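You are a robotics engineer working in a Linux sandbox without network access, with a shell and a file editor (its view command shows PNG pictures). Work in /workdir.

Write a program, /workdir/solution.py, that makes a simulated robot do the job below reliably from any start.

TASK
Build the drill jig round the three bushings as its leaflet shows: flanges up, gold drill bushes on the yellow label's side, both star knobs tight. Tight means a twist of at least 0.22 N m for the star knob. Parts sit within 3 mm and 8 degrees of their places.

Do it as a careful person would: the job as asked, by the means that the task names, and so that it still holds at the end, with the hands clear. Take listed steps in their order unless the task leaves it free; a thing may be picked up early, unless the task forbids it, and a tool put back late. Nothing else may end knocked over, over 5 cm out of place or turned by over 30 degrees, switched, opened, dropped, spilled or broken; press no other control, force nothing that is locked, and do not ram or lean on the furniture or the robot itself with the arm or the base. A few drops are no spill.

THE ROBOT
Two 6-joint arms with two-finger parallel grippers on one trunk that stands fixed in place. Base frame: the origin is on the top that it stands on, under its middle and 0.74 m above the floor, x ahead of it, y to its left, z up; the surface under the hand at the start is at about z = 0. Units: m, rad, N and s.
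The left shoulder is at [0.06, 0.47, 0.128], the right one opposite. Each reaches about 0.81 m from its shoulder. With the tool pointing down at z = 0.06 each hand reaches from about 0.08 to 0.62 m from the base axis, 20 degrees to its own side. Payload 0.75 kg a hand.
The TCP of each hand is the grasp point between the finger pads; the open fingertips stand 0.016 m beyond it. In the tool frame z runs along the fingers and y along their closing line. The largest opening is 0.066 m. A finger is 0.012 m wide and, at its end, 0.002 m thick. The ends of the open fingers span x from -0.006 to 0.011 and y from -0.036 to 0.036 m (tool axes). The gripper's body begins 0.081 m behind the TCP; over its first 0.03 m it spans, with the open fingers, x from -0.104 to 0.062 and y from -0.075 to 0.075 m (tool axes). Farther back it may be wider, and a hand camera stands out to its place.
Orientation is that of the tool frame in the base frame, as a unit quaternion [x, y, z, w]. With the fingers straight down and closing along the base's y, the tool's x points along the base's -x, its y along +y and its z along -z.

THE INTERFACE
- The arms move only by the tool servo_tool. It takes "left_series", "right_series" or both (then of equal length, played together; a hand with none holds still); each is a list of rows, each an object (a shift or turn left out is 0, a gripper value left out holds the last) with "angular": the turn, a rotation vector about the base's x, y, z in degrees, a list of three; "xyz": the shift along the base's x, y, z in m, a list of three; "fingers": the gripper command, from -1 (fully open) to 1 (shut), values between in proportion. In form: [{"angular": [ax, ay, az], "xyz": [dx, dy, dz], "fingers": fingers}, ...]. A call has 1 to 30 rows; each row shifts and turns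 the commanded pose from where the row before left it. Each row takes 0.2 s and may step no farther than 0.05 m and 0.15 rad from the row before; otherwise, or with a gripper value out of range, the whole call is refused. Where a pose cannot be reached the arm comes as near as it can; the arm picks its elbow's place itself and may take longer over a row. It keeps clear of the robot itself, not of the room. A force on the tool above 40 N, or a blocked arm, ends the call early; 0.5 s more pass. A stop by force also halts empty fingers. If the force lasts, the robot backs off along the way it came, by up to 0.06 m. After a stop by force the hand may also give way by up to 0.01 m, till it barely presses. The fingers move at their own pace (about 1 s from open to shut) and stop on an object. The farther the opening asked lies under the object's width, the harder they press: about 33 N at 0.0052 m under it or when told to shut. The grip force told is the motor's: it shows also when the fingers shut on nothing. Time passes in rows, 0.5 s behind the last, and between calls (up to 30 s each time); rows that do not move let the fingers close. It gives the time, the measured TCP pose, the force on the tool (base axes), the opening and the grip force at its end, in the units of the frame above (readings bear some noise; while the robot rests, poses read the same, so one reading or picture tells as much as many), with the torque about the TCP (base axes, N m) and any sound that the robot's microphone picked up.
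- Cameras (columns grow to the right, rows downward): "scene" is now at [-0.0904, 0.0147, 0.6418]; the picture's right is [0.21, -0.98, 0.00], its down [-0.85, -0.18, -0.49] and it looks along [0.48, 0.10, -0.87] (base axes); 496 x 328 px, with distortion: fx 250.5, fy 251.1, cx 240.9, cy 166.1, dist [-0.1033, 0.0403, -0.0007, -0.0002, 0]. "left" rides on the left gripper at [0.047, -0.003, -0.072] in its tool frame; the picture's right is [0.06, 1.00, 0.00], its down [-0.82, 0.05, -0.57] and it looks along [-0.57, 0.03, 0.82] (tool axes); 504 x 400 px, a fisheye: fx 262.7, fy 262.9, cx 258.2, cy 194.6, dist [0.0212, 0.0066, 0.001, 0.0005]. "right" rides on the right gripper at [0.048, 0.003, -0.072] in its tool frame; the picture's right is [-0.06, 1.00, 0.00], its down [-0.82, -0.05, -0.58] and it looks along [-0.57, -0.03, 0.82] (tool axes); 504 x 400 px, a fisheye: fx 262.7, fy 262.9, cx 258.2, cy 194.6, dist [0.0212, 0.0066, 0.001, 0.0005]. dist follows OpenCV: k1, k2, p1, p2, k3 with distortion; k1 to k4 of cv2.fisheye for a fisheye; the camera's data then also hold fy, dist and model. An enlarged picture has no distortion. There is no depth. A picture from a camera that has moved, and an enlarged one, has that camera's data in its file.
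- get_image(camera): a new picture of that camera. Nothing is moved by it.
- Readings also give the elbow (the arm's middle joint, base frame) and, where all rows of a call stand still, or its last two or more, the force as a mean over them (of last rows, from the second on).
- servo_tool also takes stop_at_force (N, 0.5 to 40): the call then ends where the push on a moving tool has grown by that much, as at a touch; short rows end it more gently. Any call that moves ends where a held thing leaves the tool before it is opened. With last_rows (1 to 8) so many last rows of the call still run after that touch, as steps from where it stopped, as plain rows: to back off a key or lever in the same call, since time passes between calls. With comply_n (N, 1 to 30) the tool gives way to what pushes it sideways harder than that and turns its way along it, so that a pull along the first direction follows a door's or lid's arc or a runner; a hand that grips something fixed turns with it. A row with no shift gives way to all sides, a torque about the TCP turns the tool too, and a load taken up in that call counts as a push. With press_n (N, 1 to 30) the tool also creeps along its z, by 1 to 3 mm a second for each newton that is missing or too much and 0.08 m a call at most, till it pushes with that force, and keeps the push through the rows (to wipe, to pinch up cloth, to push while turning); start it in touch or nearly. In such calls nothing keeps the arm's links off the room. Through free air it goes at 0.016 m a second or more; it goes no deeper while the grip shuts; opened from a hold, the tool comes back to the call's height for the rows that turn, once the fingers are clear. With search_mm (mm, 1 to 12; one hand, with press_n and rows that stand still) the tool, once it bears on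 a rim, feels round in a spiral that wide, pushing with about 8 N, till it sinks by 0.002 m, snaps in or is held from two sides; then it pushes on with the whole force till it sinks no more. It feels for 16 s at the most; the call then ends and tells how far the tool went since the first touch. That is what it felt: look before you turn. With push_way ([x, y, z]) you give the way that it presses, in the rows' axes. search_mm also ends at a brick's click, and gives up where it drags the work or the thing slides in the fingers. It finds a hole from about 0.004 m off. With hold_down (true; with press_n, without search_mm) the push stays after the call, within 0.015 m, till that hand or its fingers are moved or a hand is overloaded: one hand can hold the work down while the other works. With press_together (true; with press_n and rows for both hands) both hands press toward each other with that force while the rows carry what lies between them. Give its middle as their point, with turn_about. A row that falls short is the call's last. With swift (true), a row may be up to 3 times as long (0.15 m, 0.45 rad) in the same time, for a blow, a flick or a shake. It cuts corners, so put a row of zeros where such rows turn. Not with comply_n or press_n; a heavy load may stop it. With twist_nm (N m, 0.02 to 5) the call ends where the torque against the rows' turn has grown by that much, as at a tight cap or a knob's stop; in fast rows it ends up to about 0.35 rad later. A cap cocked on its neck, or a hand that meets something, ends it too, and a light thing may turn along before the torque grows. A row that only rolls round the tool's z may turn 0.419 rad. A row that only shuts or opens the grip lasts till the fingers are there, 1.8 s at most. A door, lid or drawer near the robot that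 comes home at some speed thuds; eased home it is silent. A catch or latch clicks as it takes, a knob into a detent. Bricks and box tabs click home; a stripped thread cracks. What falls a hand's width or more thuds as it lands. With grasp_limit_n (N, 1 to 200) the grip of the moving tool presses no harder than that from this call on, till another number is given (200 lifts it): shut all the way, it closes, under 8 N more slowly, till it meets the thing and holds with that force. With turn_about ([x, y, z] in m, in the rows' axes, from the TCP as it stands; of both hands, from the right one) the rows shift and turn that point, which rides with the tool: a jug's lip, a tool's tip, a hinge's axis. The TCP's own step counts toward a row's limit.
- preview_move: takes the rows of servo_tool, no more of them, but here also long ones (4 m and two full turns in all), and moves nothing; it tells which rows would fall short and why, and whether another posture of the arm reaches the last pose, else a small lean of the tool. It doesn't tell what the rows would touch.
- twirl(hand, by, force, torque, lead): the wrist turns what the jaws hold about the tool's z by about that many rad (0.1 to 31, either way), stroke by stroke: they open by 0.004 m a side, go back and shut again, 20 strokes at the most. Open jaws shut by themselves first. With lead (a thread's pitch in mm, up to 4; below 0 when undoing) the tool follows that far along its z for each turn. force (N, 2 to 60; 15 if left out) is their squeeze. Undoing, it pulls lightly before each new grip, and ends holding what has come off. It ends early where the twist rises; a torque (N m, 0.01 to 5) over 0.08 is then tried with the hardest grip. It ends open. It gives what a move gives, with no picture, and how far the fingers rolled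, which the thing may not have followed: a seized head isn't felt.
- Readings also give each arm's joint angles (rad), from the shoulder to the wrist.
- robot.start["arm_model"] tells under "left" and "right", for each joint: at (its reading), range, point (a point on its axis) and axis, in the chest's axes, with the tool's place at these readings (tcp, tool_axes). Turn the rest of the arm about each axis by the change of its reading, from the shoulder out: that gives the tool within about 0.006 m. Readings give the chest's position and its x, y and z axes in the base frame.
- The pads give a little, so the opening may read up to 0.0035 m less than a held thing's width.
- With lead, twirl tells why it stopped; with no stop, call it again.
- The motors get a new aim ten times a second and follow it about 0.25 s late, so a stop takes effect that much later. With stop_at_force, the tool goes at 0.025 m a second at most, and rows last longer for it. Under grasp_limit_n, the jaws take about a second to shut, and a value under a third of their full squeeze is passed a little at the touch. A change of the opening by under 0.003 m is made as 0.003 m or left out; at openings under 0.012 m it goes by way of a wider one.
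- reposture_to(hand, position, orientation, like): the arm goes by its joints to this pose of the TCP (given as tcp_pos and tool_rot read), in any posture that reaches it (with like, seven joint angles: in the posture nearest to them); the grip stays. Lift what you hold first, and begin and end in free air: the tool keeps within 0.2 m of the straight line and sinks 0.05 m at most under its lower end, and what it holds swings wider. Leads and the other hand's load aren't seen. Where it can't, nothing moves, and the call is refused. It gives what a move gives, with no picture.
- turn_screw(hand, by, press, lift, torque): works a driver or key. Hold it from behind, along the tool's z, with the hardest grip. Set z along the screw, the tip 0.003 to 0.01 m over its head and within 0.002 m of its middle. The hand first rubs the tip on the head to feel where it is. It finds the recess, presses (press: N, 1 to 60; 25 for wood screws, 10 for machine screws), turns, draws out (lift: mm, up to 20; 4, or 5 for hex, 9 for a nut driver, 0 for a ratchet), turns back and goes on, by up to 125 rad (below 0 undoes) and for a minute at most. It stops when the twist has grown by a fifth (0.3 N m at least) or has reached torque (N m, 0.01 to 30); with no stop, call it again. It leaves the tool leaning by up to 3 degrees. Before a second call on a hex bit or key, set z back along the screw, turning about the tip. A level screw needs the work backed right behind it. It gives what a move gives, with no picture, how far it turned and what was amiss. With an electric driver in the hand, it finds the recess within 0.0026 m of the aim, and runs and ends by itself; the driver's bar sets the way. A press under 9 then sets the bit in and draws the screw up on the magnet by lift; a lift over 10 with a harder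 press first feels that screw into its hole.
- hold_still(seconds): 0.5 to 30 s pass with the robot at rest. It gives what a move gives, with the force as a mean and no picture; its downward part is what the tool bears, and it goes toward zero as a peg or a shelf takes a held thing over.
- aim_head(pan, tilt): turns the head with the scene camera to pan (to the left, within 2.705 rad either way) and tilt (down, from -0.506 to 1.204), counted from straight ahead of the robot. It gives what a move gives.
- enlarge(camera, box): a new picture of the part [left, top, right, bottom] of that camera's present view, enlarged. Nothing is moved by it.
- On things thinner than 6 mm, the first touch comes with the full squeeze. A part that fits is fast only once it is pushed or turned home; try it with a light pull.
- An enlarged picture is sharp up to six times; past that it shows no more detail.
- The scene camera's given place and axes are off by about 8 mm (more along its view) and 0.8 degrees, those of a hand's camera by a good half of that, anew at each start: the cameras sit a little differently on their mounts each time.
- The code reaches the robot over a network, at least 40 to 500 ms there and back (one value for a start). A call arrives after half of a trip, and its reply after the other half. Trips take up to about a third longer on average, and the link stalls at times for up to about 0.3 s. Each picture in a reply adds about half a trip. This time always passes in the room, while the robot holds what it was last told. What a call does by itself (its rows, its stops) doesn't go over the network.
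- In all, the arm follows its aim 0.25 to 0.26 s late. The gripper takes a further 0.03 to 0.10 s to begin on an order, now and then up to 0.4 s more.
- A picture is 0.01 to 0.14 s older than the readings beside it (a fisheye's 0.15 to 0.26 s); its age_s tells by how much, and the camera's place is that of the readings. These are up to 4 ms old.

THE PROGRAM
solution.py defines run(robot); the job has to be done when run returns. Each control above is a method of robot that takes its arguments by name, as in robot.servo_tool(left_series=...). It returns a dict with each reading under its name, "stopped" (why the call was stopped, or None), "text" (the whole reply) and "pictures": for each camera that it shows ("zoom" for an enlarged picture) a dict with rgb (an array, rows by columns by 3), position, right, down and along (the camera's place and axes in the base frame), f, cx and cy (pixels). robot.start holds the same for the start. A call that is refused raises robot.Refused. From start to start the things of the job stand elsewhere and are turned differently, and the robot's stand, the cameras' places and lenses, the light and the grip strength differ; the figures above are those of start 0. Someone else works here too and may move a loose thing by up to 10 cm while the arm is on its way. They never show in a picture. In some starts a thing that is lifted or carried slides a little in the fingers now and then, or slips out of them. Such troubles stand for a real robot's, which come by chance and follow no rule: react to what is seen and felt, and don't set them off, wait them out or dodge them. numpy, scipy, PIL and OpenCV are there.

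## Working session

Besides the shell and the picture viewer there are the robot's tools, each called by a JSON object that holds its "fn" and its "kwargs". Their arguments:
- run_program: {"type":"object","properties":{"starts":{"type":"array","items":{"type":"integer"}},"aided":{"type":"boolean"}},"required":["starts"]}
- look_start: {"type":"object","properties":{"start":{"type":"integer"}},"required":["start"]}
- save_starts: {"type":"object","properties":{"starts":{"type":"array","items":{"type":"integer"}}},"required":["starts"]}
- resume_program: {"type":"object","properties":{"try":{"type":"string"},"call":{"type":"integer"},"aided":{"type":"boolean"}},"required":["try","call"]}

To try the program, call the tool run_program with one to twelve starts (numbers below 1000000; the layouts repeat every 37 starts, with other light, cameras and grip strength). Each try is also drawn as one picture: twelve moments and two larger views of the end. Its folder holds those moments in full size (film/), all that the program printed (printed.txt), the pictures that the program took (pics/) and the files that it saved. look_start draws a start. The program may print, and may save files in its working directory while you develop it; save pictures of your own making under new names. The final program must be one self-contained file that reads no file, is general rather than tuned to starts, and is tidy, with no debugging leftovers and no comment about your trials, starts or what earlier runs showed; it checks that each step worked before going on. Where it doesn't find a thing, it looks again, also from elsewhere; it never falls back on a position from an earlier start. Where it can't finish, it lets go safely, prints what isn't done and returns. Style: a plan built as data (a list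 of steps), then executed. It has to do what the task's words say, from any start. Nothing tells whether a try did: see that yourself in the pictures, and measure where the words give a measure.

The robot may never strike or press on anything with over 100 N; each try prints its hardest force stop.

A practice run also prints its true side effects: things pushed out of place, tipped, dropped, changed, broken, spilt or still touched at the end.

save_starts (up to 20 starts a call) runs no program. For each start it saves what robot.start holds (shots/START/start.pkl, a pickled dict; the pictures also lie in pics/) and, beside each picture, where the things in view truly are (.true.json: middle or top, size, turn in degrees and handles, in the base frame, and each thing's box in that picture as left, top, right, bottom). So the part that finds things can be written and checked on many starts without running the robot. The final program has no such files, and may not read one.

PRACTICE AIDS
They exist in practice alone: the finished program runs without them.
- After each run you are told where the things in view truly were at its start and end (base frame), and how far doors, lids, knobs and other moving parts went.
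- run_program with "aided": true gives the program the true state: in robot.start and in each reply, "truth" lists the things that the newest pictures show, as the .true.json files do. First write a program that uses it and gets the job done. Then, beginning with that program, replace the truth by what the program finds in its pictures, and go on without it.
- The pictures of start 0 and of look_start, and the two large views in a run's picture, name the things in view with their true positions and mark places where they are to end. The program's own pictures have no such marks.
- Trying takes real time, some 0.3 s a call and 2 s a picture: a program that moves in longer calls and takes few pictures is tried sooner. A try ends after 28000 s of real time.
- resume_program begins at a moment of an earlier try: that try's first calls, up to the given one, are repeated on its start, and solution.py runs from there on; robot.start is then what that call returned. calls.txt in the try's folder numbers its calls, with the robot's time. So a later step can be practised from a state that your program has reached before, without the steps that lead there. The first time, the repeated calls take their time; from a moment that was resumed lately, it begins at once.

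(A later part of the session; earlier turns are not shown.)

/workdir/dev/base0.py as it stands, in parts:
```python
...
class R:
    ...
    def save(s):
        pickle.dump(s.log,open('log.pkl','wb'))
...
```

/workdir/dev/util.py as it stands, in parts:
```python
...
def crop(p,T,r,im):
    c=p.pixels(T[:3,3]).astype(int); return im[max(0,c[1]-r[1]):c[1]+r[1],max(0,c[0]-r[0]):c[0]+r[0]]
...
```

{"fn": "run_program", "kwargs": {"starts": [113,116,120,123,124,125,134,137,140,147]}}

```text
start 113: the program ran to its end; ended at 1934 s after 927 calls; force stops 0; side effects: none; picture: runs/054_start113/film.png
truly, at the start (base frame, m): jig base middle [0.335, -0.12, 0.045], turned -90.0 degrees; locating spigot middle [0.062, -0.236, 0.022], turned -147.0 degrees; undrilled bushing middle [0.439, 0.099, 0.013], turned -153.0 degrees; gold drill bush middle [0.253, -0.489, 0.011], turned 117.0 degrees; locating spigot middle [0.151, -0.204, 0.022], turned 31.0 degrees; undrilled bushing middle [0.453, -0.071, 0.013], turned -111.0 degrees; gold drill bush middle [0.137, -0.256, 0.011], turned -144.0 degrees; black drill bush middle [0.494, -0.399, 0.011], turned -129.0 degrees; locating spigot middle [0.501, -0.244, 0.022], turned -140.0 degrees; undrilled bushing middle [0.119, 0.245, 0.013], turned 71.0 degrees; gold drill bush middle [0.403, -0.503, 0.011], turned 155.0 degrees; black drill bush middle [0.474, -0.289, 0.011], turned -42.0 degrees; bush plate middle [0.23, -0.102, 0.006], turned -92.0 degrees; spacer pillar middle [0.435, -0.247, 0.018], turned -21.0 degrees; slotted washer middle [0.203, 0.246, 0.005], turned 60.0 degrees; spacer pillar middle [0.139, 0.102, 0.018], turned -67.0 degrees
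truly, at the end (base frame, m): jig base middle [0.335, -0.12, 0.045], turned -90.0 degrees; gold drill bush middle [0.317, -0.12, 0.072], turned -166.0 degrees; black drill bush middle [0.353, -0.12, 0.072], turned -109.0 degrees; gold drill bush middle [0.317, -0.181, 0.072], turned -175.0 degrees; black drill bush middle [0.353, -0.057, 0.072], turned -128.0 degrees; undrilled bushing middle [0.335, -0.058, 0.047], turned 87.0 degrees; gold drill bush middle [0.317, -0.058, 0.072], turned 139.0 degrees; black drill bush middle [0.353, -0.182, 0.072], turned 49.0 degrees; bush plate middle [0.335, -0.12, 0.066], turned -90.0 degrees; spacer pillar middle [0.335, -0.235, 0.042], turned 10.0 degrees; slotted washer middle [0.335, -0.005, 0.077], turned -90.0 degrees; slotted washer middle [0.336, -0.234, 0.077], turned -91.0 degrees; star knob middle [0.335, -0.235, 0.094], turned 151.0 degrees; star knob middle [0.335, -0.005, 0.094], turned -89.0 degrees; bush block middle [0.295, -0.4, 0.011], turned -90.0 degrees; vee block middle [0.645, 0.405, 0.023], turned -97.0 degrees
Trying again: the spigot is not where it was.
Trying again: the right arm was stopped in row 6 (right hand): the held thing left the tool; the commanded pose is now the measured one.
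Trying again: the right arm was stopped in row 7 (right hand): the held thing left the tool; the commanded pose is now the measured one.

start 116: the program ran to its end; ended at 1389 s after 737 calls; force stops 0; side effects: none; picture: runs/054_start116/film.png
truly, at the start (base frame, m): jig base middle [0.335, -0.02, 0.045], turned -90.0 degrees; locating spigot middle [0.078, -0.12, 0.022], turned 74.0 degrees; undrilled bushing middle [0.457, 0.036, 0.013], turned 101.0 degrees; gold drill bush middle [0.285, -0.448, 0.011], turned 26.0 degrees; black drill bush middle [0.421, -0.353, 0.011], turned -19.0 degrees; locating spigot middle [0.441, -0.1, 0.022], turned -43.0 degrees; undrilled bushing middle [0.206, 0.387, 0.013], turned -57.0 degrees; gold drill bush middle [0.46, -0.314, 0.011], turned 105.0 degrees; black drill bush middle [0.422, -0.263, 0.011], turned 42.0 degrees; locating spigot middle [0.056, -0.291, 0.022], turned 53.0 degrees; undrilled bushing middle [0.186, 0.166, 0.013], turned -12.0 degrees; gold drill bush middle [0.175, -0.113, 0.011], turned -161.0 degrees; black drill bush middle [0.415, -0.056, 0.011], turned -176.0 degrees; bush plate middle [0.245, -0.061, 0.006], turned -90.0 degrees; spacer pillar middle [0.088, 0.267, 0.018], turned 151.0 degrees; slotted washer middle [0.074, 0.158, 0.005], turned 175.0 degrees
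truly, at the end (base frame, m): jig base middle [0.335, -0.02, 0.045], turned -90.0 degrees; gold drill bush middle [0.317, 0.042, 0.072], turned -3.0 degrees; black drill bush middle [0.353, -0.02, 0.072], turned 59.0 degrees; gold drill bush middle [0.317, -0.02, 0.072], turned 120.0 degrees; black drill bush middle [0.353, 0.042, 0.072], turned 87.0 degrees; undrilled bushing middle [0.335, 0.041, 0.047], turned -11.0 degrees; gold drill bush middle [0.317, -0.082, 0.072], turned 171.0 degrees; black drill bush middle [0.353, -0.082, 0.072], turned 7.0 degrees; bush plate middle [0.335, -0.02, 0.066], turned -90.0 degrees; slotted washer middle [0.335, -0.134, 0.077], turned -89.0 degrees; spacer pillar middle [0.335, -0.135, 0.042], turned 110.0 degrees; slotted washer middle [0.335, 0.096, 0.077], turned -89.0 degrees; star knob middle [0.335, 0.095, 0.094], turned -88.0 degrees; star knob middle [0.335, -0.135, 0.094], turned -88.0 degrees; bush block middle [0.295, -0.3, 0.011], turned -90.0 degrees; vee block middle [0.63, 0.42, 0.023], turned -80.0 degrees
Trying again: the fingers met something at the bushing.

start 120: the program ran to its end; ended at 1809 s after 841 calls; force stops 0; side effects: none; picture: runs/054_start120/film.png
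truly, at the start (base frame, m): jig base middle [0.407, -0.148, 0.045], turned -97.0 degrees; locating spigot middle [0.164, -0.178, 0.022], turned 15.0 degrees; undrilled bushing middle [0.383, 0.212, 0.013], turned 112.0 degrees; gold drill bush middle [0.49, -0.463, 0.011], turned 133.0 degrees; black drill bush middle [0.279, -0.141, 0.011], turned 89.0 degrees; locating spigot middle [0.498, -0.335, 0.022], turned -41.0 degrees; undrilled bushing middle [0.212, 0.105, 0.013], turned 36.0 degrees; gold drill bush middle [0.139, -0.354, 0.011], turned 56.0 degrees; black drill bush middle [0.364, -0.489, 0.011], turned 84.0 degrees; locating spigot middle [0.453, -0.391, 0.022], turned -29.0 degrees; undrilled bushing middle [0.197, 0.319, 0.013], turned 13.0 degrees; gold drill bush middle [0.375, -0.537, 0.011], turned -35.0 degrees; black drill bush middle [0.166, -0.235, 0.007], turned 80.0 degrees; bush plate middle [0.225, -0.12, 0.006], turned -90.0 degrees; spacer pillar middle [0.289, -0.032, 0.018], turned -7.0 degrees; slotted washer middle [0.145, 0.02, 0.005], turned -164.0 degrees
truly, at the end (base frame, m): jig base middle [0.407, -0.148, 0.045], turned -97.0 degrees; locating spigot middle [0.414, -0.087, 0.032], turned -37.0 degrees; gold drill bush middle [0.389, -0.146, 0.072], turned -160.0 degrees; black drill bush middle [0.432, -0.089, 0.072], turned 37.0 degrees; locating spigot middle [0.4, -0.209, 0.032], turned -33.0 degrees; gold drill bush middle [0.382, -0.207, 0.072], turned 61.0 degrees; black drill bush middle [0.418, -0.212, 0.072], turned -133.0 degrees; locating spigot middle [0.407, -0.148, 0.032], turned 153.0 degrees; gold drill bush middle [0.397, -0.084, 0.072], turned -53.0 degrees; black drill bush middle [0.425,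 -0.15, 0.072], turned -118.0 degrees; bush plate middle [0.407, -0.148, 0.066], turned -97.0 degrees; spacer pillar middle [0.393, -0.262, 0.042], turned 31.0 degrees; slotted washer middle [0.421, -0.034, 0.077], turned -95.0 degrees; spacer pillar middle [0.421, -0.034, 0.042], turned 44.0 degrees; slotted washer middle [0.393, -0.263, 0.077], turned -96.0 degrees; star knob middle [0.421, -0.034, 0.094], turned 47.0 degrees
Trying again: the spigot is not where it was.

start 123: the program ran to its end; ended at 1564 s after 817 calls; force stops 0; side effects: none; picture: runs/054_start123/film.png
truly, at the start (base frame, m): jig base middle [0.394, 0.047, 0.045], turned -71.0 degrees; locating spigot middle [0.192, -0.111, 0.022], turned 95.0 degrees; undrilled bushing middle [0.065, 0.131, 0.013], turned 101.0 degrees; gold drill bush middle [0.462, -0.214, 0.011], turned -13.0 degrees; black drill bush middle [0.188, 0.053, 0.011], turned -128.0 degrees; locating spigot middle [0.198, -0.352, 0.022], turned -22.0 degrees; undrilled bushing middle [0.178, 0.215, 0.013], turned -157.0 degrees; gold drill bush middle [0.25, 0.105, 0.023], turned 35.0 degrees; black drill bush middle [0.395, -0.333, 0.011], turned -29.0 degrees; locating spigot middle [0.136, -0.042, 0.022], turned -88.0 degrees; undrilled bushing middle [0.315, 0.34, 0.013], turned -103.0 degrees; gold drill bush middle [0.401, -0.173, 0.007], turned -90.0 degrees; black drill bush middle [0.289, -0.3, 0.011], turned -10.0 degrees; bush plate middle [0.26, 0.074, 0.006], turned -91.0 degrees; spacer pillar middle [0.48, 0.292, 0.018], turned -125.0 degrees; slotted washer middle [0.177, 0.078, 0.005], turned 106.0 degrees
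truly, at the end (base frame, m): jig base middle [0.393, 0.046, 0.045], turned -72.0 degrees; locating spigot middle [0.413, -0.012, 0.032], turned 98.0 degrees; undrilled bushing middle [0.393, 0.046, 0.047], turned -161.0 degrees; gold drill bush middle [0.395, -0.018, 0.072], turned 33.0 degrees; black drill bush middle [0.39, 0.111, 0.072], turned -140.0 degrees; locating spigot middle [0.393, 0.046, 0.032], turned 138.0 degrees; undrilled bushing middle [0.373, 0.106, 0.047], turned -153.0 degrees; gold drill bush middle [0.356, 0.1, 0.072], turned 43.0 degrees; black drill bush middle [0.41, 0.052, 0.072], turned 109.0 degrees; locating spigot middle [0.373, 0.105, 0.032], turned -70.0 degrees; undrilled bushing middle [0.413, -0.013, 0.047], turned -100.0 degrees; gold drill bush middle [0.376, 0.041, 0.072], turned 137.0 degrees; black drill bush middle [0.429, -0.006, 0.072], turned -37.0 degrees; bush plate middle [0.393, 0.047, 0.066], turned 108.0 degrees; spacer pillar middle [0.429, -0.063, 0.042], turned -123.0 degrees; slotted washer middle [0.356, 0.156, 0.077], turned -71.0 degrees
Trying again: the fingers missed the bushing.

start 124: the program ran to its end; ended at 1435 s after 734 calls; force stops 0; side effects: none; picture: runs/054_start124/film.png
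truly, at the start (base frame, m): jig base middle [0.335, 0.08, 0.045], turned -90.0 degrees; locating spigot middle [0.44, -0.199, 0.022], turned -12.0 degrees; undrilled bushing middle [0.482, 0.434, 0.013], turned -156.0 degrees; gold drill bush middle [0.157, 0.108, 0.011], turned -91.0 degrees; black drill bush middle [0.43, -0.013, 0.011], turned 179.0 degrees; locating spigot middle [0.191, -0.277, 0.022], turned 15.0 degrees; undrilled bushing middle [0.147, 0.311, 0.013], turned 72.0 degrees; gold drill bush middle [0.429, -0.265, 0.011], turned 81.0 degrees; black drill bush middle [0.299, -0.343, 0.011], turned -10.0 degrees; locating spigot middle [0.389, -0.092, 0.022], turned 36.0 degrees; undrilled bushing middle [0.547, 0.299, 0.013], turned -155.0 degrees; gold drill bush middle [0.176, -0.015, 0.011], turned -90.0 degrees; black drill bush middle [0.23, -0.089, 0.011], turned -149.0 degrees; bush plate middle [0.23, 0.157, 0.006], turned -85.0 degrees; spacer pillar middle [0.283, 0.463, 0.018], turned -35.0 degrees; slotted washer middle [0.137, 0.093, 0.005], turned -45.0 degrees
truly, at the end (base frame, m): jig base middle [0.335, 0.08, 0.045], turned -90.0 degrees; undrilled bushing middle [0.335, 0.08, 0.047], turned 160.0 degrees; gold drill bush middle [0.317, 0.018, 0.072], turned 14.0 degrees; black drill bush middle [0.353, 0.018, 0.072], turned 44.0 degrees; gold drill bush middle [0.317, 0.08, 0.072], turned 113.0 degrees; black drill bush middle [0.353, 0.08, 0.072], turned 173.0 degrees; gold drill bush middle [0.317, 0.142, 0.072], turned -74.0 degrees; black drill bush middle [0.353, 0.142, 0.072], turned -177.0 degrees; bush plate middle [0.335, 0.08, 0.066], turned -90.0 degrees; slotted washer middle [0.336, -0.035, 0.077], turned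 -91.0 degrees; spacer pillar middle [0.335, -0.035, 0.042], turned 142.0 degrees; slotted washer middle [0.335, 0.195, 0.077], turned -89.0 degrees; star knob middle [0.335, -0.035, 0.094], turned -30.0 degrees; star knob middle [0.335, 0.195, 0.094], turned -90.0 degrees; bush block middle [0.295, -0.2, 0.011], turned -90.0 degrees; vee block middle [0.63, 0.52, 0.023], turned -80.0 degrees

start 125: the program ran to its end; ended at 1361 s after 697 calls; force stops 0; side effects: none; picture: runs/054_start125/film.png
truly, at the start (base frame, m): jig base middle [0.335, -0.02, 0.045], turned -90.0 degrees; locating spigot middle [0.052, -0.081, 0.022], turned 24.0 degrees; undrilled bushing middle [0.293, 0.431, 0.013], turned -134.0 degrees; gold drill bush middle [0.414, -0.246, 0.011], turned -111.0 degrees; black drill bush middle [0.183, -0.082, 0.011], turned -93.0 degrees; locating spigot middle [0.072, -0.187, 0.022], turned 12.0 degrees; undrilled bushing middle [0.412, 0.204, 0.013], turned 169.0 degrees; gold drill bush middle [0.408, -0.402, 0.011], turned 23.0 degrees; black drill bush middle [0.35, -0.41, 0.011], turned -10.0 degrees; locating spigot middle [0.423, -0.135, 0.022], turned -179.0 degrees; undrilled bushing middle [0.484, 0.285, 0.013], turned -169.0 degrees; gold drill bush middle [0.262, -0.168, 0.011], turned -99.0 degrees; black drill bush middle [0.448, -0.23, 0.011], turned -38.0 degrees; bush plate middle [0.262, 0.286, 0.006], turned 177.0 degrees; spacer pillar middle [0.217, -0.024, 0.018], turned -54.0 degrees; slotted washer middle [0.086, 0.003, 0.005], turned -99.0 degrees
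truly, at the end (base frame, m): jig base middle [0.335, -0.02, 0.045], turned -90.0 degrees; gold drill bush middle [0.317, -0.02, 0.072], turned -125.0 degrees; black drill bush middle [0.353, -0.082, 0.072], turned -47.0 degrees; gold drill bush middle [0.317, 0.042, 0.072], turned -5.0 degrees; black drill bush middle [0.353, 0.042, 0.072], turned 66.0 degrees; undrilled bushing middle [0.334, 0.042, 0.047], turned 147.0 degrees; gold drill bush middle [0.317, -0.082, 0.072], turned -36.0 degrees; black drill bush middle [0.353, -0.02, 0.072], turned 38.0 degrees; bush plate middle [0.335, -0.02, 0.066], turned -90.0 degrees; spacer pillar middle [0.335, -0.135, 0.042], turned -68.0 degrees; slotted washer middle [0.335, -0.135, 0.077], turned -89.0 degrees; slotted washer middle [0.335, 0.095, 0.077], turned -90.0 degrees; star knob middle [0.335, 0.095, 0.094], turned 31.0 degrees; star knob middle [0.335, -0.135, 0.094], turned 31.0 degrees; bush block middle [0.295, -0.3, 0.011], turned -90.0 degrees; vee block middle [0.63, 0.42, 0.023], turned -80.0 degrees

start 134: the program ran to its end; ended at 1481 s after 769 calls; force stops 0; side effects: none; picture: runs/054_start134/film.png
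truly, at the start (base frame, m): jig base middle [0.335, -0.02, 0.045], turned -90.0 degrees; locating spigot middle [0.457, -0.06, 0.022], turned -2.0 degrees; undrilled bushing middle [0.313, 0.169, 0.013], turned 102.0 degrees; gold drill bush middle [0.444, -0.12, 0.011], turned 6.0 degrees; black drill bush middle [0.235, -0.338, 0.011], turned 46.0 degrees; locating spigot middle [0.293, -0.418, 0.022], turned -48.0 degrees; undrilled bushing middle [0.182, 0.057, 0.013], turned 152.0 degrees; gold drill bush middle [0.228, -0.004, 0.011], turned 4.0 degrees; black drill bush middle [0.486, -0.168, 0.011], turned 142.0 degrees; locating spigot middle [0.208, -0.239, 0.022], turned 66.0 degrees; undrilled bushing middle [0.354, 0.279, 0.013], turned -70.0 degrees; gold drill bush middle [0.215, -0.1, 0.011], turned -127.0 degrees; black drill bush middle [0.308, -0.177, 0.007], turned 65.0 degrees; bush plate middle [0.106, -0.147, 0.006], turned -97.0 degrees; spacer pillar middle [0.198, 0.17, 0.018], turned 32.0 degrees; slotted washer middle [0.222, -0.051, 0.005], turned 148.0 degrees
truly, at the end (base frame, m): jig base middle [0.335, -0.02, 0.045], turned -90.0 degrees; gold drill bush middle [0.317, -0.02, 0.072], turned 7.0 degrees; black drill bush middle [0.353, -0.019, 0.072], turned -177.0 degrees; gold drill bush middle [0.317, 0.042, 0.072], turned 20.0 degrees; black drill bush middle [0.353, -0.082, 0.072], turned 158.0 degrees; gold drill bush middle [0.317, -0.081, 0.072], turned -127.0 degrees; black drill bush middle [0.353, 0.042, 0.072], turned 36.0 degrees; bush plate middle [0.335, -0.02, 0.066], turned -90.0 degrees; spacer pillar middle [0.335, -0.135, 0.042], turned 48.0 degrees; slotted washer middle [0.335, -0.135, 0.077], turned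 -89.0 degrees; slotted washer middle [0.335, 0.095, 0.077], turned -89.0 degrees; star knob middle [0.335, 0.095, 0.094], turned -89.0 degrees; star knob middle [0.335, -0.135, 0.094], turned 30.0 degrees; bush block middle [0.315, -0.281, 0.011], turned -87.0 degrees; vee block middle [0.63, 0.42, 0.023], turned -80.0 degrees; vee block middle [0.645, 0.505, 0.023], turned -97.0 degrees

start 137: the program ran to its end; ended at 1563 s after 850 calls; force stops 0; side effects: none; picture: runs/054_start137/film.png
truly, at the start (base frame, m): jig base middle [0.335, -0.02, 0.045], turned -90.0 degrees; locating spigot middle [0.373, -0.417, 0.022], turned -103.0 degrees; undrilled bushing middle [0.47, -0.005, 0.013], turned 134.0 degrees; gold drill bush middle [0.5, -0.295, 0.011], turned -84.0 degrees; black drill bush middle [0.153, -0.036, 0.011], turned 80.0 degrees; locating spigot middle [0.576, -0.371, 0.022], turned 76.0 degrees; undrilled bushing middle [0.161, 0.159, 0.013], turned 95.0 degrees; gold drill bush middle [0.407, -0.078, 0.011], turned -96.0 degrees; black drill bush middle [0.226, -0.416, 0.011], turned -106.0 degrees; locating spigot middle [0.301, -0.406, 0.022], turned -72.0 degrees; undrilled bushing middle [0.125, -0.082, 0.013], turned 59.0 degrees; gold drill bush middle [0.443, -0.225, 0.011], turned 145.0 degrees; black drill bush middle [0.425, -0.134, 0.011], turned 81.0 degrees; bush plate middle [0.23, -0.036, 0.006], turned -88.0 degrees; spacer pillar middle [0.471, 0.216, 0.018], turned 10.0 degrees; slotted washer middle [0.257, 0.192, 0.005], turned -122.0 degrees
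truly, at the end (base frame, m): jig base middle [0.335, -0.02, 0.045], turned -90.0 degrees; gold drill bush middle [0.317, -0.02, 0.072], turned -54.0 degrees; black drill bush middle [0.353, 0.042, 0.072], turned 81.0 degrees; gold drill bush middle [0.317, 0.042, 0.072], turned -155.0 degrees; black drill bush middle [0.353, -0.02, 0.072], turned 74.0 degrees; gold drill bush middle [0.317, -0.082, 0.072], turned 158.0 degrees; black drill bush middle [0.353, -0.082, 0.072], turned -144.0 degrees; bush plate middle [0.335, -0.02, 0.066], turned -90.0 degrees; spacer pillar middle [0.335, -0.135, 0.042], turned -51.0 degrees; slotted washer middle [0.335, 0.095, 0.077], turned -89.0 degrees; slotted washer middle [0.335, -0.135, 0.077], turned -89.0 degrees; star knob middle [0.335, -0.135, 0.094], turned -90.0 degrees; star knob middle [0.335, 0.095, 0.094], turned 91.0 degrees; bush block middle [0.295, -0.3, 0.011], turned -90.0 degrees; vee block middle [0.63, 0.42, 0.023], turned -80.0 degrees; vee block middle [0.645, 0.505, 0.023], turned -97.0 degrees
Trying again: the spigot is not where it was.

start 140: the program ran to its end; ended at 1340 s after 766 calls; force stops 0; side effects: none; picture: runs/054_start140/film.png
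truly, at the start (base frame, m): jig base middle [0.32, -0.039, 0.045], turned 83.0 degrees; locating spigot middle [0.375, -0.452, 0.022], turned 72.0 degrees; undrilled bushing middle [0.077, 0.241, 0.013], turned 60.0 degrees; gold drill bush middle [0.484, -0.069, 0.011], turned 111.0 degrees; black drill bush middle [0.276, -0.209, 0.011], turned 119.0 degrees; locating spigot middle [0.035, -0.224, 0.022], turned 29.0 degrees; undrilled bushing middle [0.381, 0.257, 0.013], turned -134.0 degrees; gold drill bush middle [0.123, -0.09, 0.023], turned -96.0 degrees; black drill bush middle [0.401, -0.039, 0.011], turned -98.0 degrees; locating spigot middle [0.146, -0.169, 0.022], turned -11.0 degrees; undrilled bushing middle [0.571, 0.26, 0.013], turned 114.0 degrees; gold drill bush middle [0.428, -0.389, 0.011], turned -164.0 degrees; black drill bush middle [0.225, -0.213, 0.011], turned -76.0 degrees; bush plate middle [0.148, 0.009, 0.006], turned 76.0 degrees; spacer pillar middle [0.218, 0.191, 0.018], turned 135.0 degrees; slotted washer middle [0.303, 0.26, 0.005], turned -176.0 degrees
truly, at the end (base frame, m): jig base middle [0.32, -0.039, 0.045], turned 83.0 degrees; undrilled bushing middle [0.328, 0.023, 0.047], turned 68.0 degrees; gold drill bush middle [0.346, 0.021, 0.072], turned 119.0 degrees; black drill bush middle [0.302, -0.036, 0.072], turned 97.0 degrees; gold drill bush middle [0.331, -0.103, 0.072], turned -103.0 degrees; black drill bush middle [0.295, -0.098, 0.072], turned 44.0 degrees; gold drill bush middle [0.338, -0.041, 0.072], turned -81.0 degrees; black drill bush middle [0.31, 0.025, 0.072], turned -68.0 degrees; bush plate middle [0.32, -0.039, 0.066], turned 83.0 degrees; slotted washer middle [0.334, 0.076, 0.077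], turned 83.0 degrees; spacer pillar middle [0.306, -0.153, 0.042], turned 44.0 degrees; slotted washer middle [0.306, -0.153, 0.077], turned 85.0 degrees; star knob middle [0.334, 0.075, 0.094], turned 23.0 degrees; star knob middle [0.306, -0.153, 0.094], turned -37.0 degrees; bush block middle [0.295, -0.3, 0.011], turned -90.0 degrees; vee block middle [0.63, 0.42, 0.023], turned -80.0 degrees

start 147: the program ran to its end; ended at 1643 s after 791 calls; force stops 0; side effects: none; picture: runs/054_start147/film.png
truly, at the start (base frame, m): jig base middle [0.352, 0.009, 0.045], turned -87.0 degrees; locating spigot middle [0.549, -0.39, 0.022], turned -159.0 degrees; undrilled bushing middle [0.44, 0.332, 0.013], turned 10.0 degrees; gold drill bush middle [0.292, -0.444, 0.007], turned 161.0 degrees; black drill bush middle [0.458, -0.105, 0.011], turned -28.0 degrees; locating spigot middle [0.435, -0.234, 0.022], turned 1.0 degrees; undrilled bushing middle [0.089, -0.044, 0.013], turned -75.0 degrees; gold drill bush middle [0.299, -0.211, 0.011], turned -32.0 degrees; black drill bush middle [0.22, 0.026, 0.023], turned -144.0 degrees; locating spigot middle [0.468, -0.356, 0.022], turned -151.0 degrees; undrilled bushing middle [0.348, 0.253, 0.013], turned -28.0 degrees; gold drill bush middle [0.354, -0.189, 0.011], turned 149.0 degrees; black drill bush middle [0.15, -0.288, 0.011], turned -26.0 degrees; bush plate middle [0.239, -0.002, 0.006], turned -90.0 degrees; spacer pillar middle [0.272, 0.249, 0.018], turned 83.0 degrees; slotted washer middle [0.225, 0.192, 0.005], turned -100.0 degrees
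truly, at the end (base frame, m): jig base middle [0.352, 0.009, 0.045], turned -87.0 degrees; gold drill bush middle [0.33, 0.069, 0.072], turned -14.0 degrees; black drill bush middle [0.374, -0.052, 0.072], turned -41.0 degrees; undrilled bushing middle [0.353, 0.009, 0.047], turned 33.0 degrees; gold drill bush middle [0.334, 0.008, 0.072], turned -104.0 degrees; black drill bush middle [0.366, 0.072, 0.072], turned -111.0 degrees; gold drill bush middle [0.338, -0.054, 0.072], turned 167.0 degrees; black drill bush middle [0.37, 0.01, 0.072], turned 22.0 degrees; bush plate middle [0.352, 0.009, 0.066], turned 93.0 degrees; slotted washer middle [0.359, -0.106, 0.077], turned -88.0 degrees; spacer pillar middle [0.358, -0.106, 0.042], turned 107.0 degrees; slotted washer middle [0.345, 0.123, 0.077], turned -88.0 degrees; star knob middle [0.345, 0.124, 0.094], turned -31.0 degrees; star knob middle [0.359, -0.106, 0.094], turned 154.0 degrees; bush block middle [0.303, -0.331, 0.011], turned -113.0 degrees; vee block middle [0.63, 0.42, 0.023], turned -80.0 degrees
```

View /workdir/runs/054_start120/film.png

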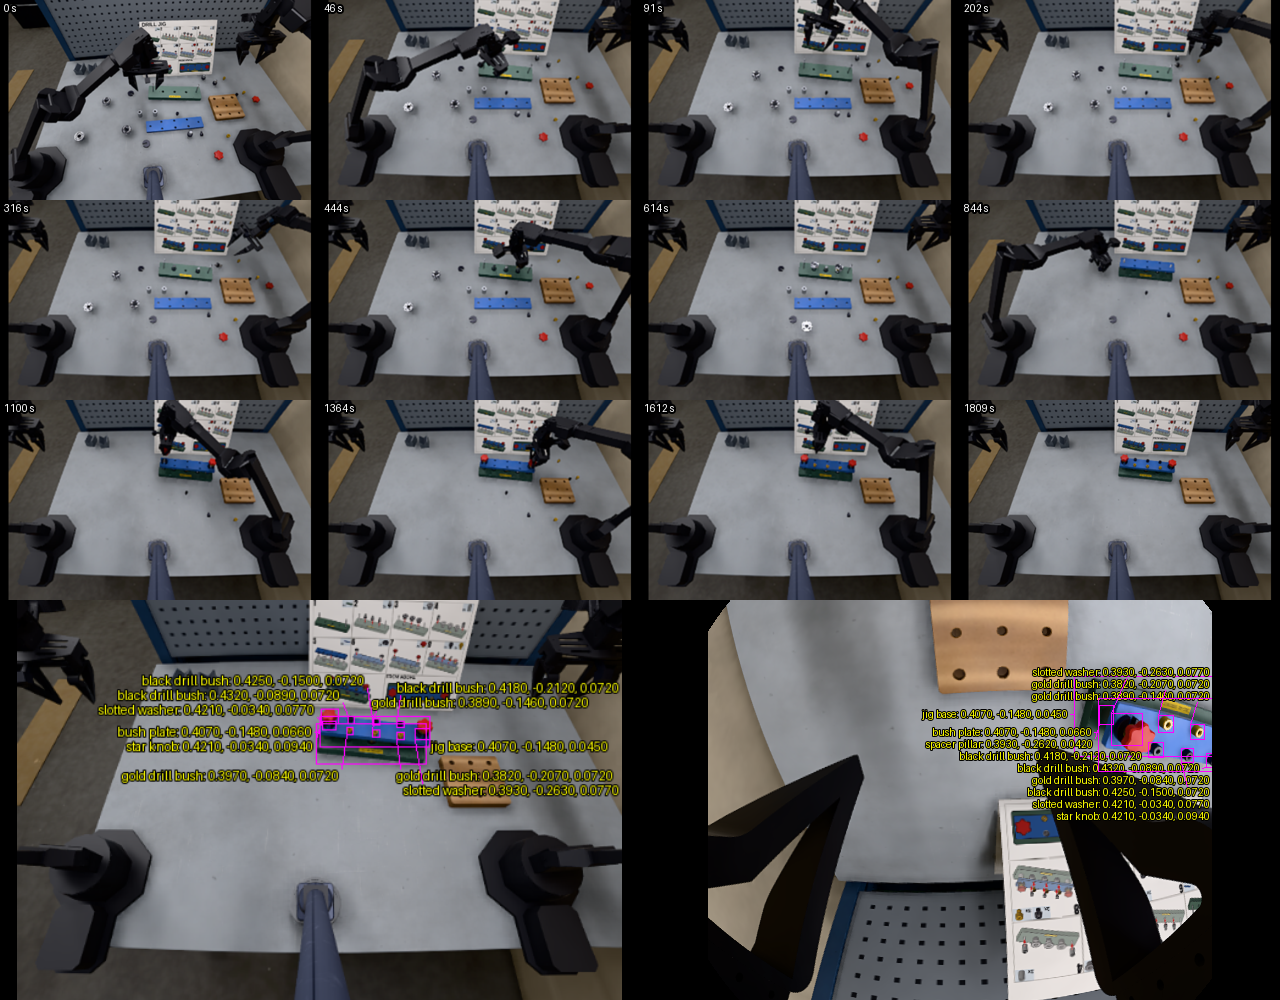

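View /workdir/runs/054_start123/film.png

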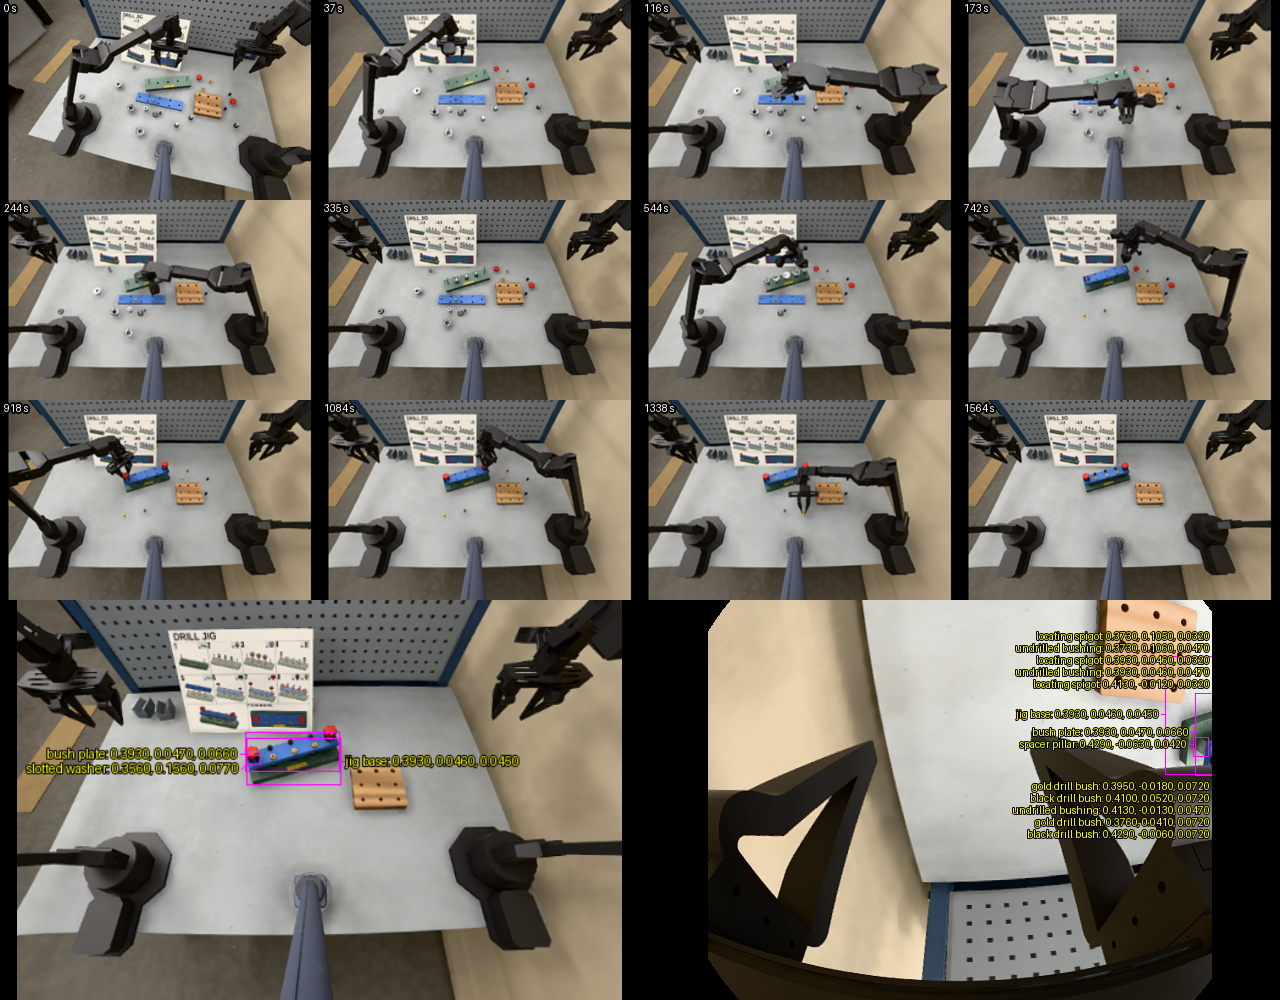

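```bash
cd /workdir; cmp solution.py dev/lib.py && echo same; ls runs/054_start120 runs/054_start120/film; for s in 113 116 120 123 124 125 134 137 140 147; do echo "== $s"; cat runs/054_start$s/printed.txt | tail -n 25; done
```

```text
same
runs/054_start120:
calls.txt
film
film.png
pics
printed.txt
solution.py

runs/054_start120/film:
00_0s.png
01_46s.png
02_91s.png
03_202s.png
04_316s.png
05_444s.png
06_614s.png
07_844s.png
08_1100s.png
09_1364s.png
10_1612s.png
11_1809s.png
== 113
Trying again: the spigot is not where it was.
Trying again: the right arm was stopped in row 6 (right hand): the held thing left the tool; the commanded pose is now the measured one.
Trying again: the right arm was stopped in row 7 (right hand): the held thing left the tool; the commanded pose is now the measured one.
== 116
Trying again: the fingers met something at the bushing.
== 120
Trying again: the spigot is not where it was.
== 123
Trying again: the fingers missed the bushing.
== 124
== 125
== 134
== 137
Trying again: the spigot is not where it was.
== 140
== 147
```

```bash
cd /workdir; python3 - <<'E'
from PIL import Image
import glob
out=Image.new('RGB',(1400,520))
for i,(s,box) in enumerate(((120,(0.46,0.22,0.72,0.46)),(123,(0.33,0.26,0.59,0.50)))):
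    f=sorted(glob.glob(f'runs/054_start{s}/film/*.png'))[-1]
    im=Image.open(f).convert('RGB'); w,h=im.size; print(f,w,h)
    c=im.crop((int(box[0]*w),int(box[1]*h),int(box[2]*w),int(box[3]*h)))
    c=c.resize((700,int(700*c.size[1]/c.size[0])),Image.LANCZOS)
    out.paste(c,(700*i,0))
out.save('/tmp/end_check.png')
E
for s in 113 116 120 123 124 125 134 137 140 147; do echo "== $s: $(grep -c -i twirl runs/054_start$s/calls.txt) twirl, $(grep -c -i twist runs/054_start$s/calls.txt) twist"; done
grep -n -i -E "twirl|twist" runs/054_start123/calls.txt | cut -c1-260 | tail -n 14
ls runs/054_start123/pics | tail -n 12; ls runs/054_start120/pics | tail -n 12
```

```text
runs/054_start120/film/11_1809s.png 640 400
runs/054_start123/film/11_1564s.png 640 400
== 113: 0 twirl, 0 twist
== 116: 0 twirl, 0 twist
== 120: 0 twirl, 0 twist
== 123: 0 twirl, 0 twist
== 124: 0 twirl, 0 twist
== 125: 0 twirl, 0 twist
== 134: 0 twirl, 0 twist
== 137: 0 twirl, 0 twist
== 140: 0 twirl, 0 twist
== 147: 0 twirl, 0 twist
845_zoom.json
845_zoom.png
854_right.json
854_right.png
855_zoom.json
855_zoom.png
857_right.json
857_right.png
868_right.json
868_right.png
869_zoom.json
869_zoom.png
871_zoom.json
871_zoom.png
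879_right.json
879_right.png
880_zoom.json
880_zoom.png
882_right.json
882_right.png
891_right.json
891_right.png
892_zoom.json
892_zoom.png
```

View /tmp/end_check.png

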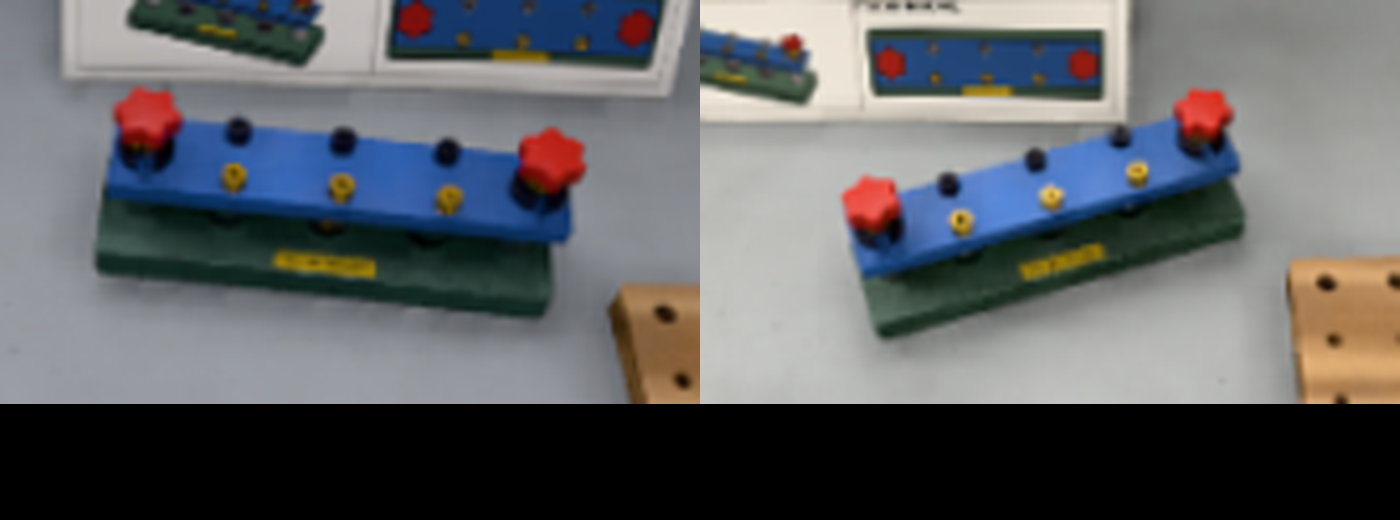

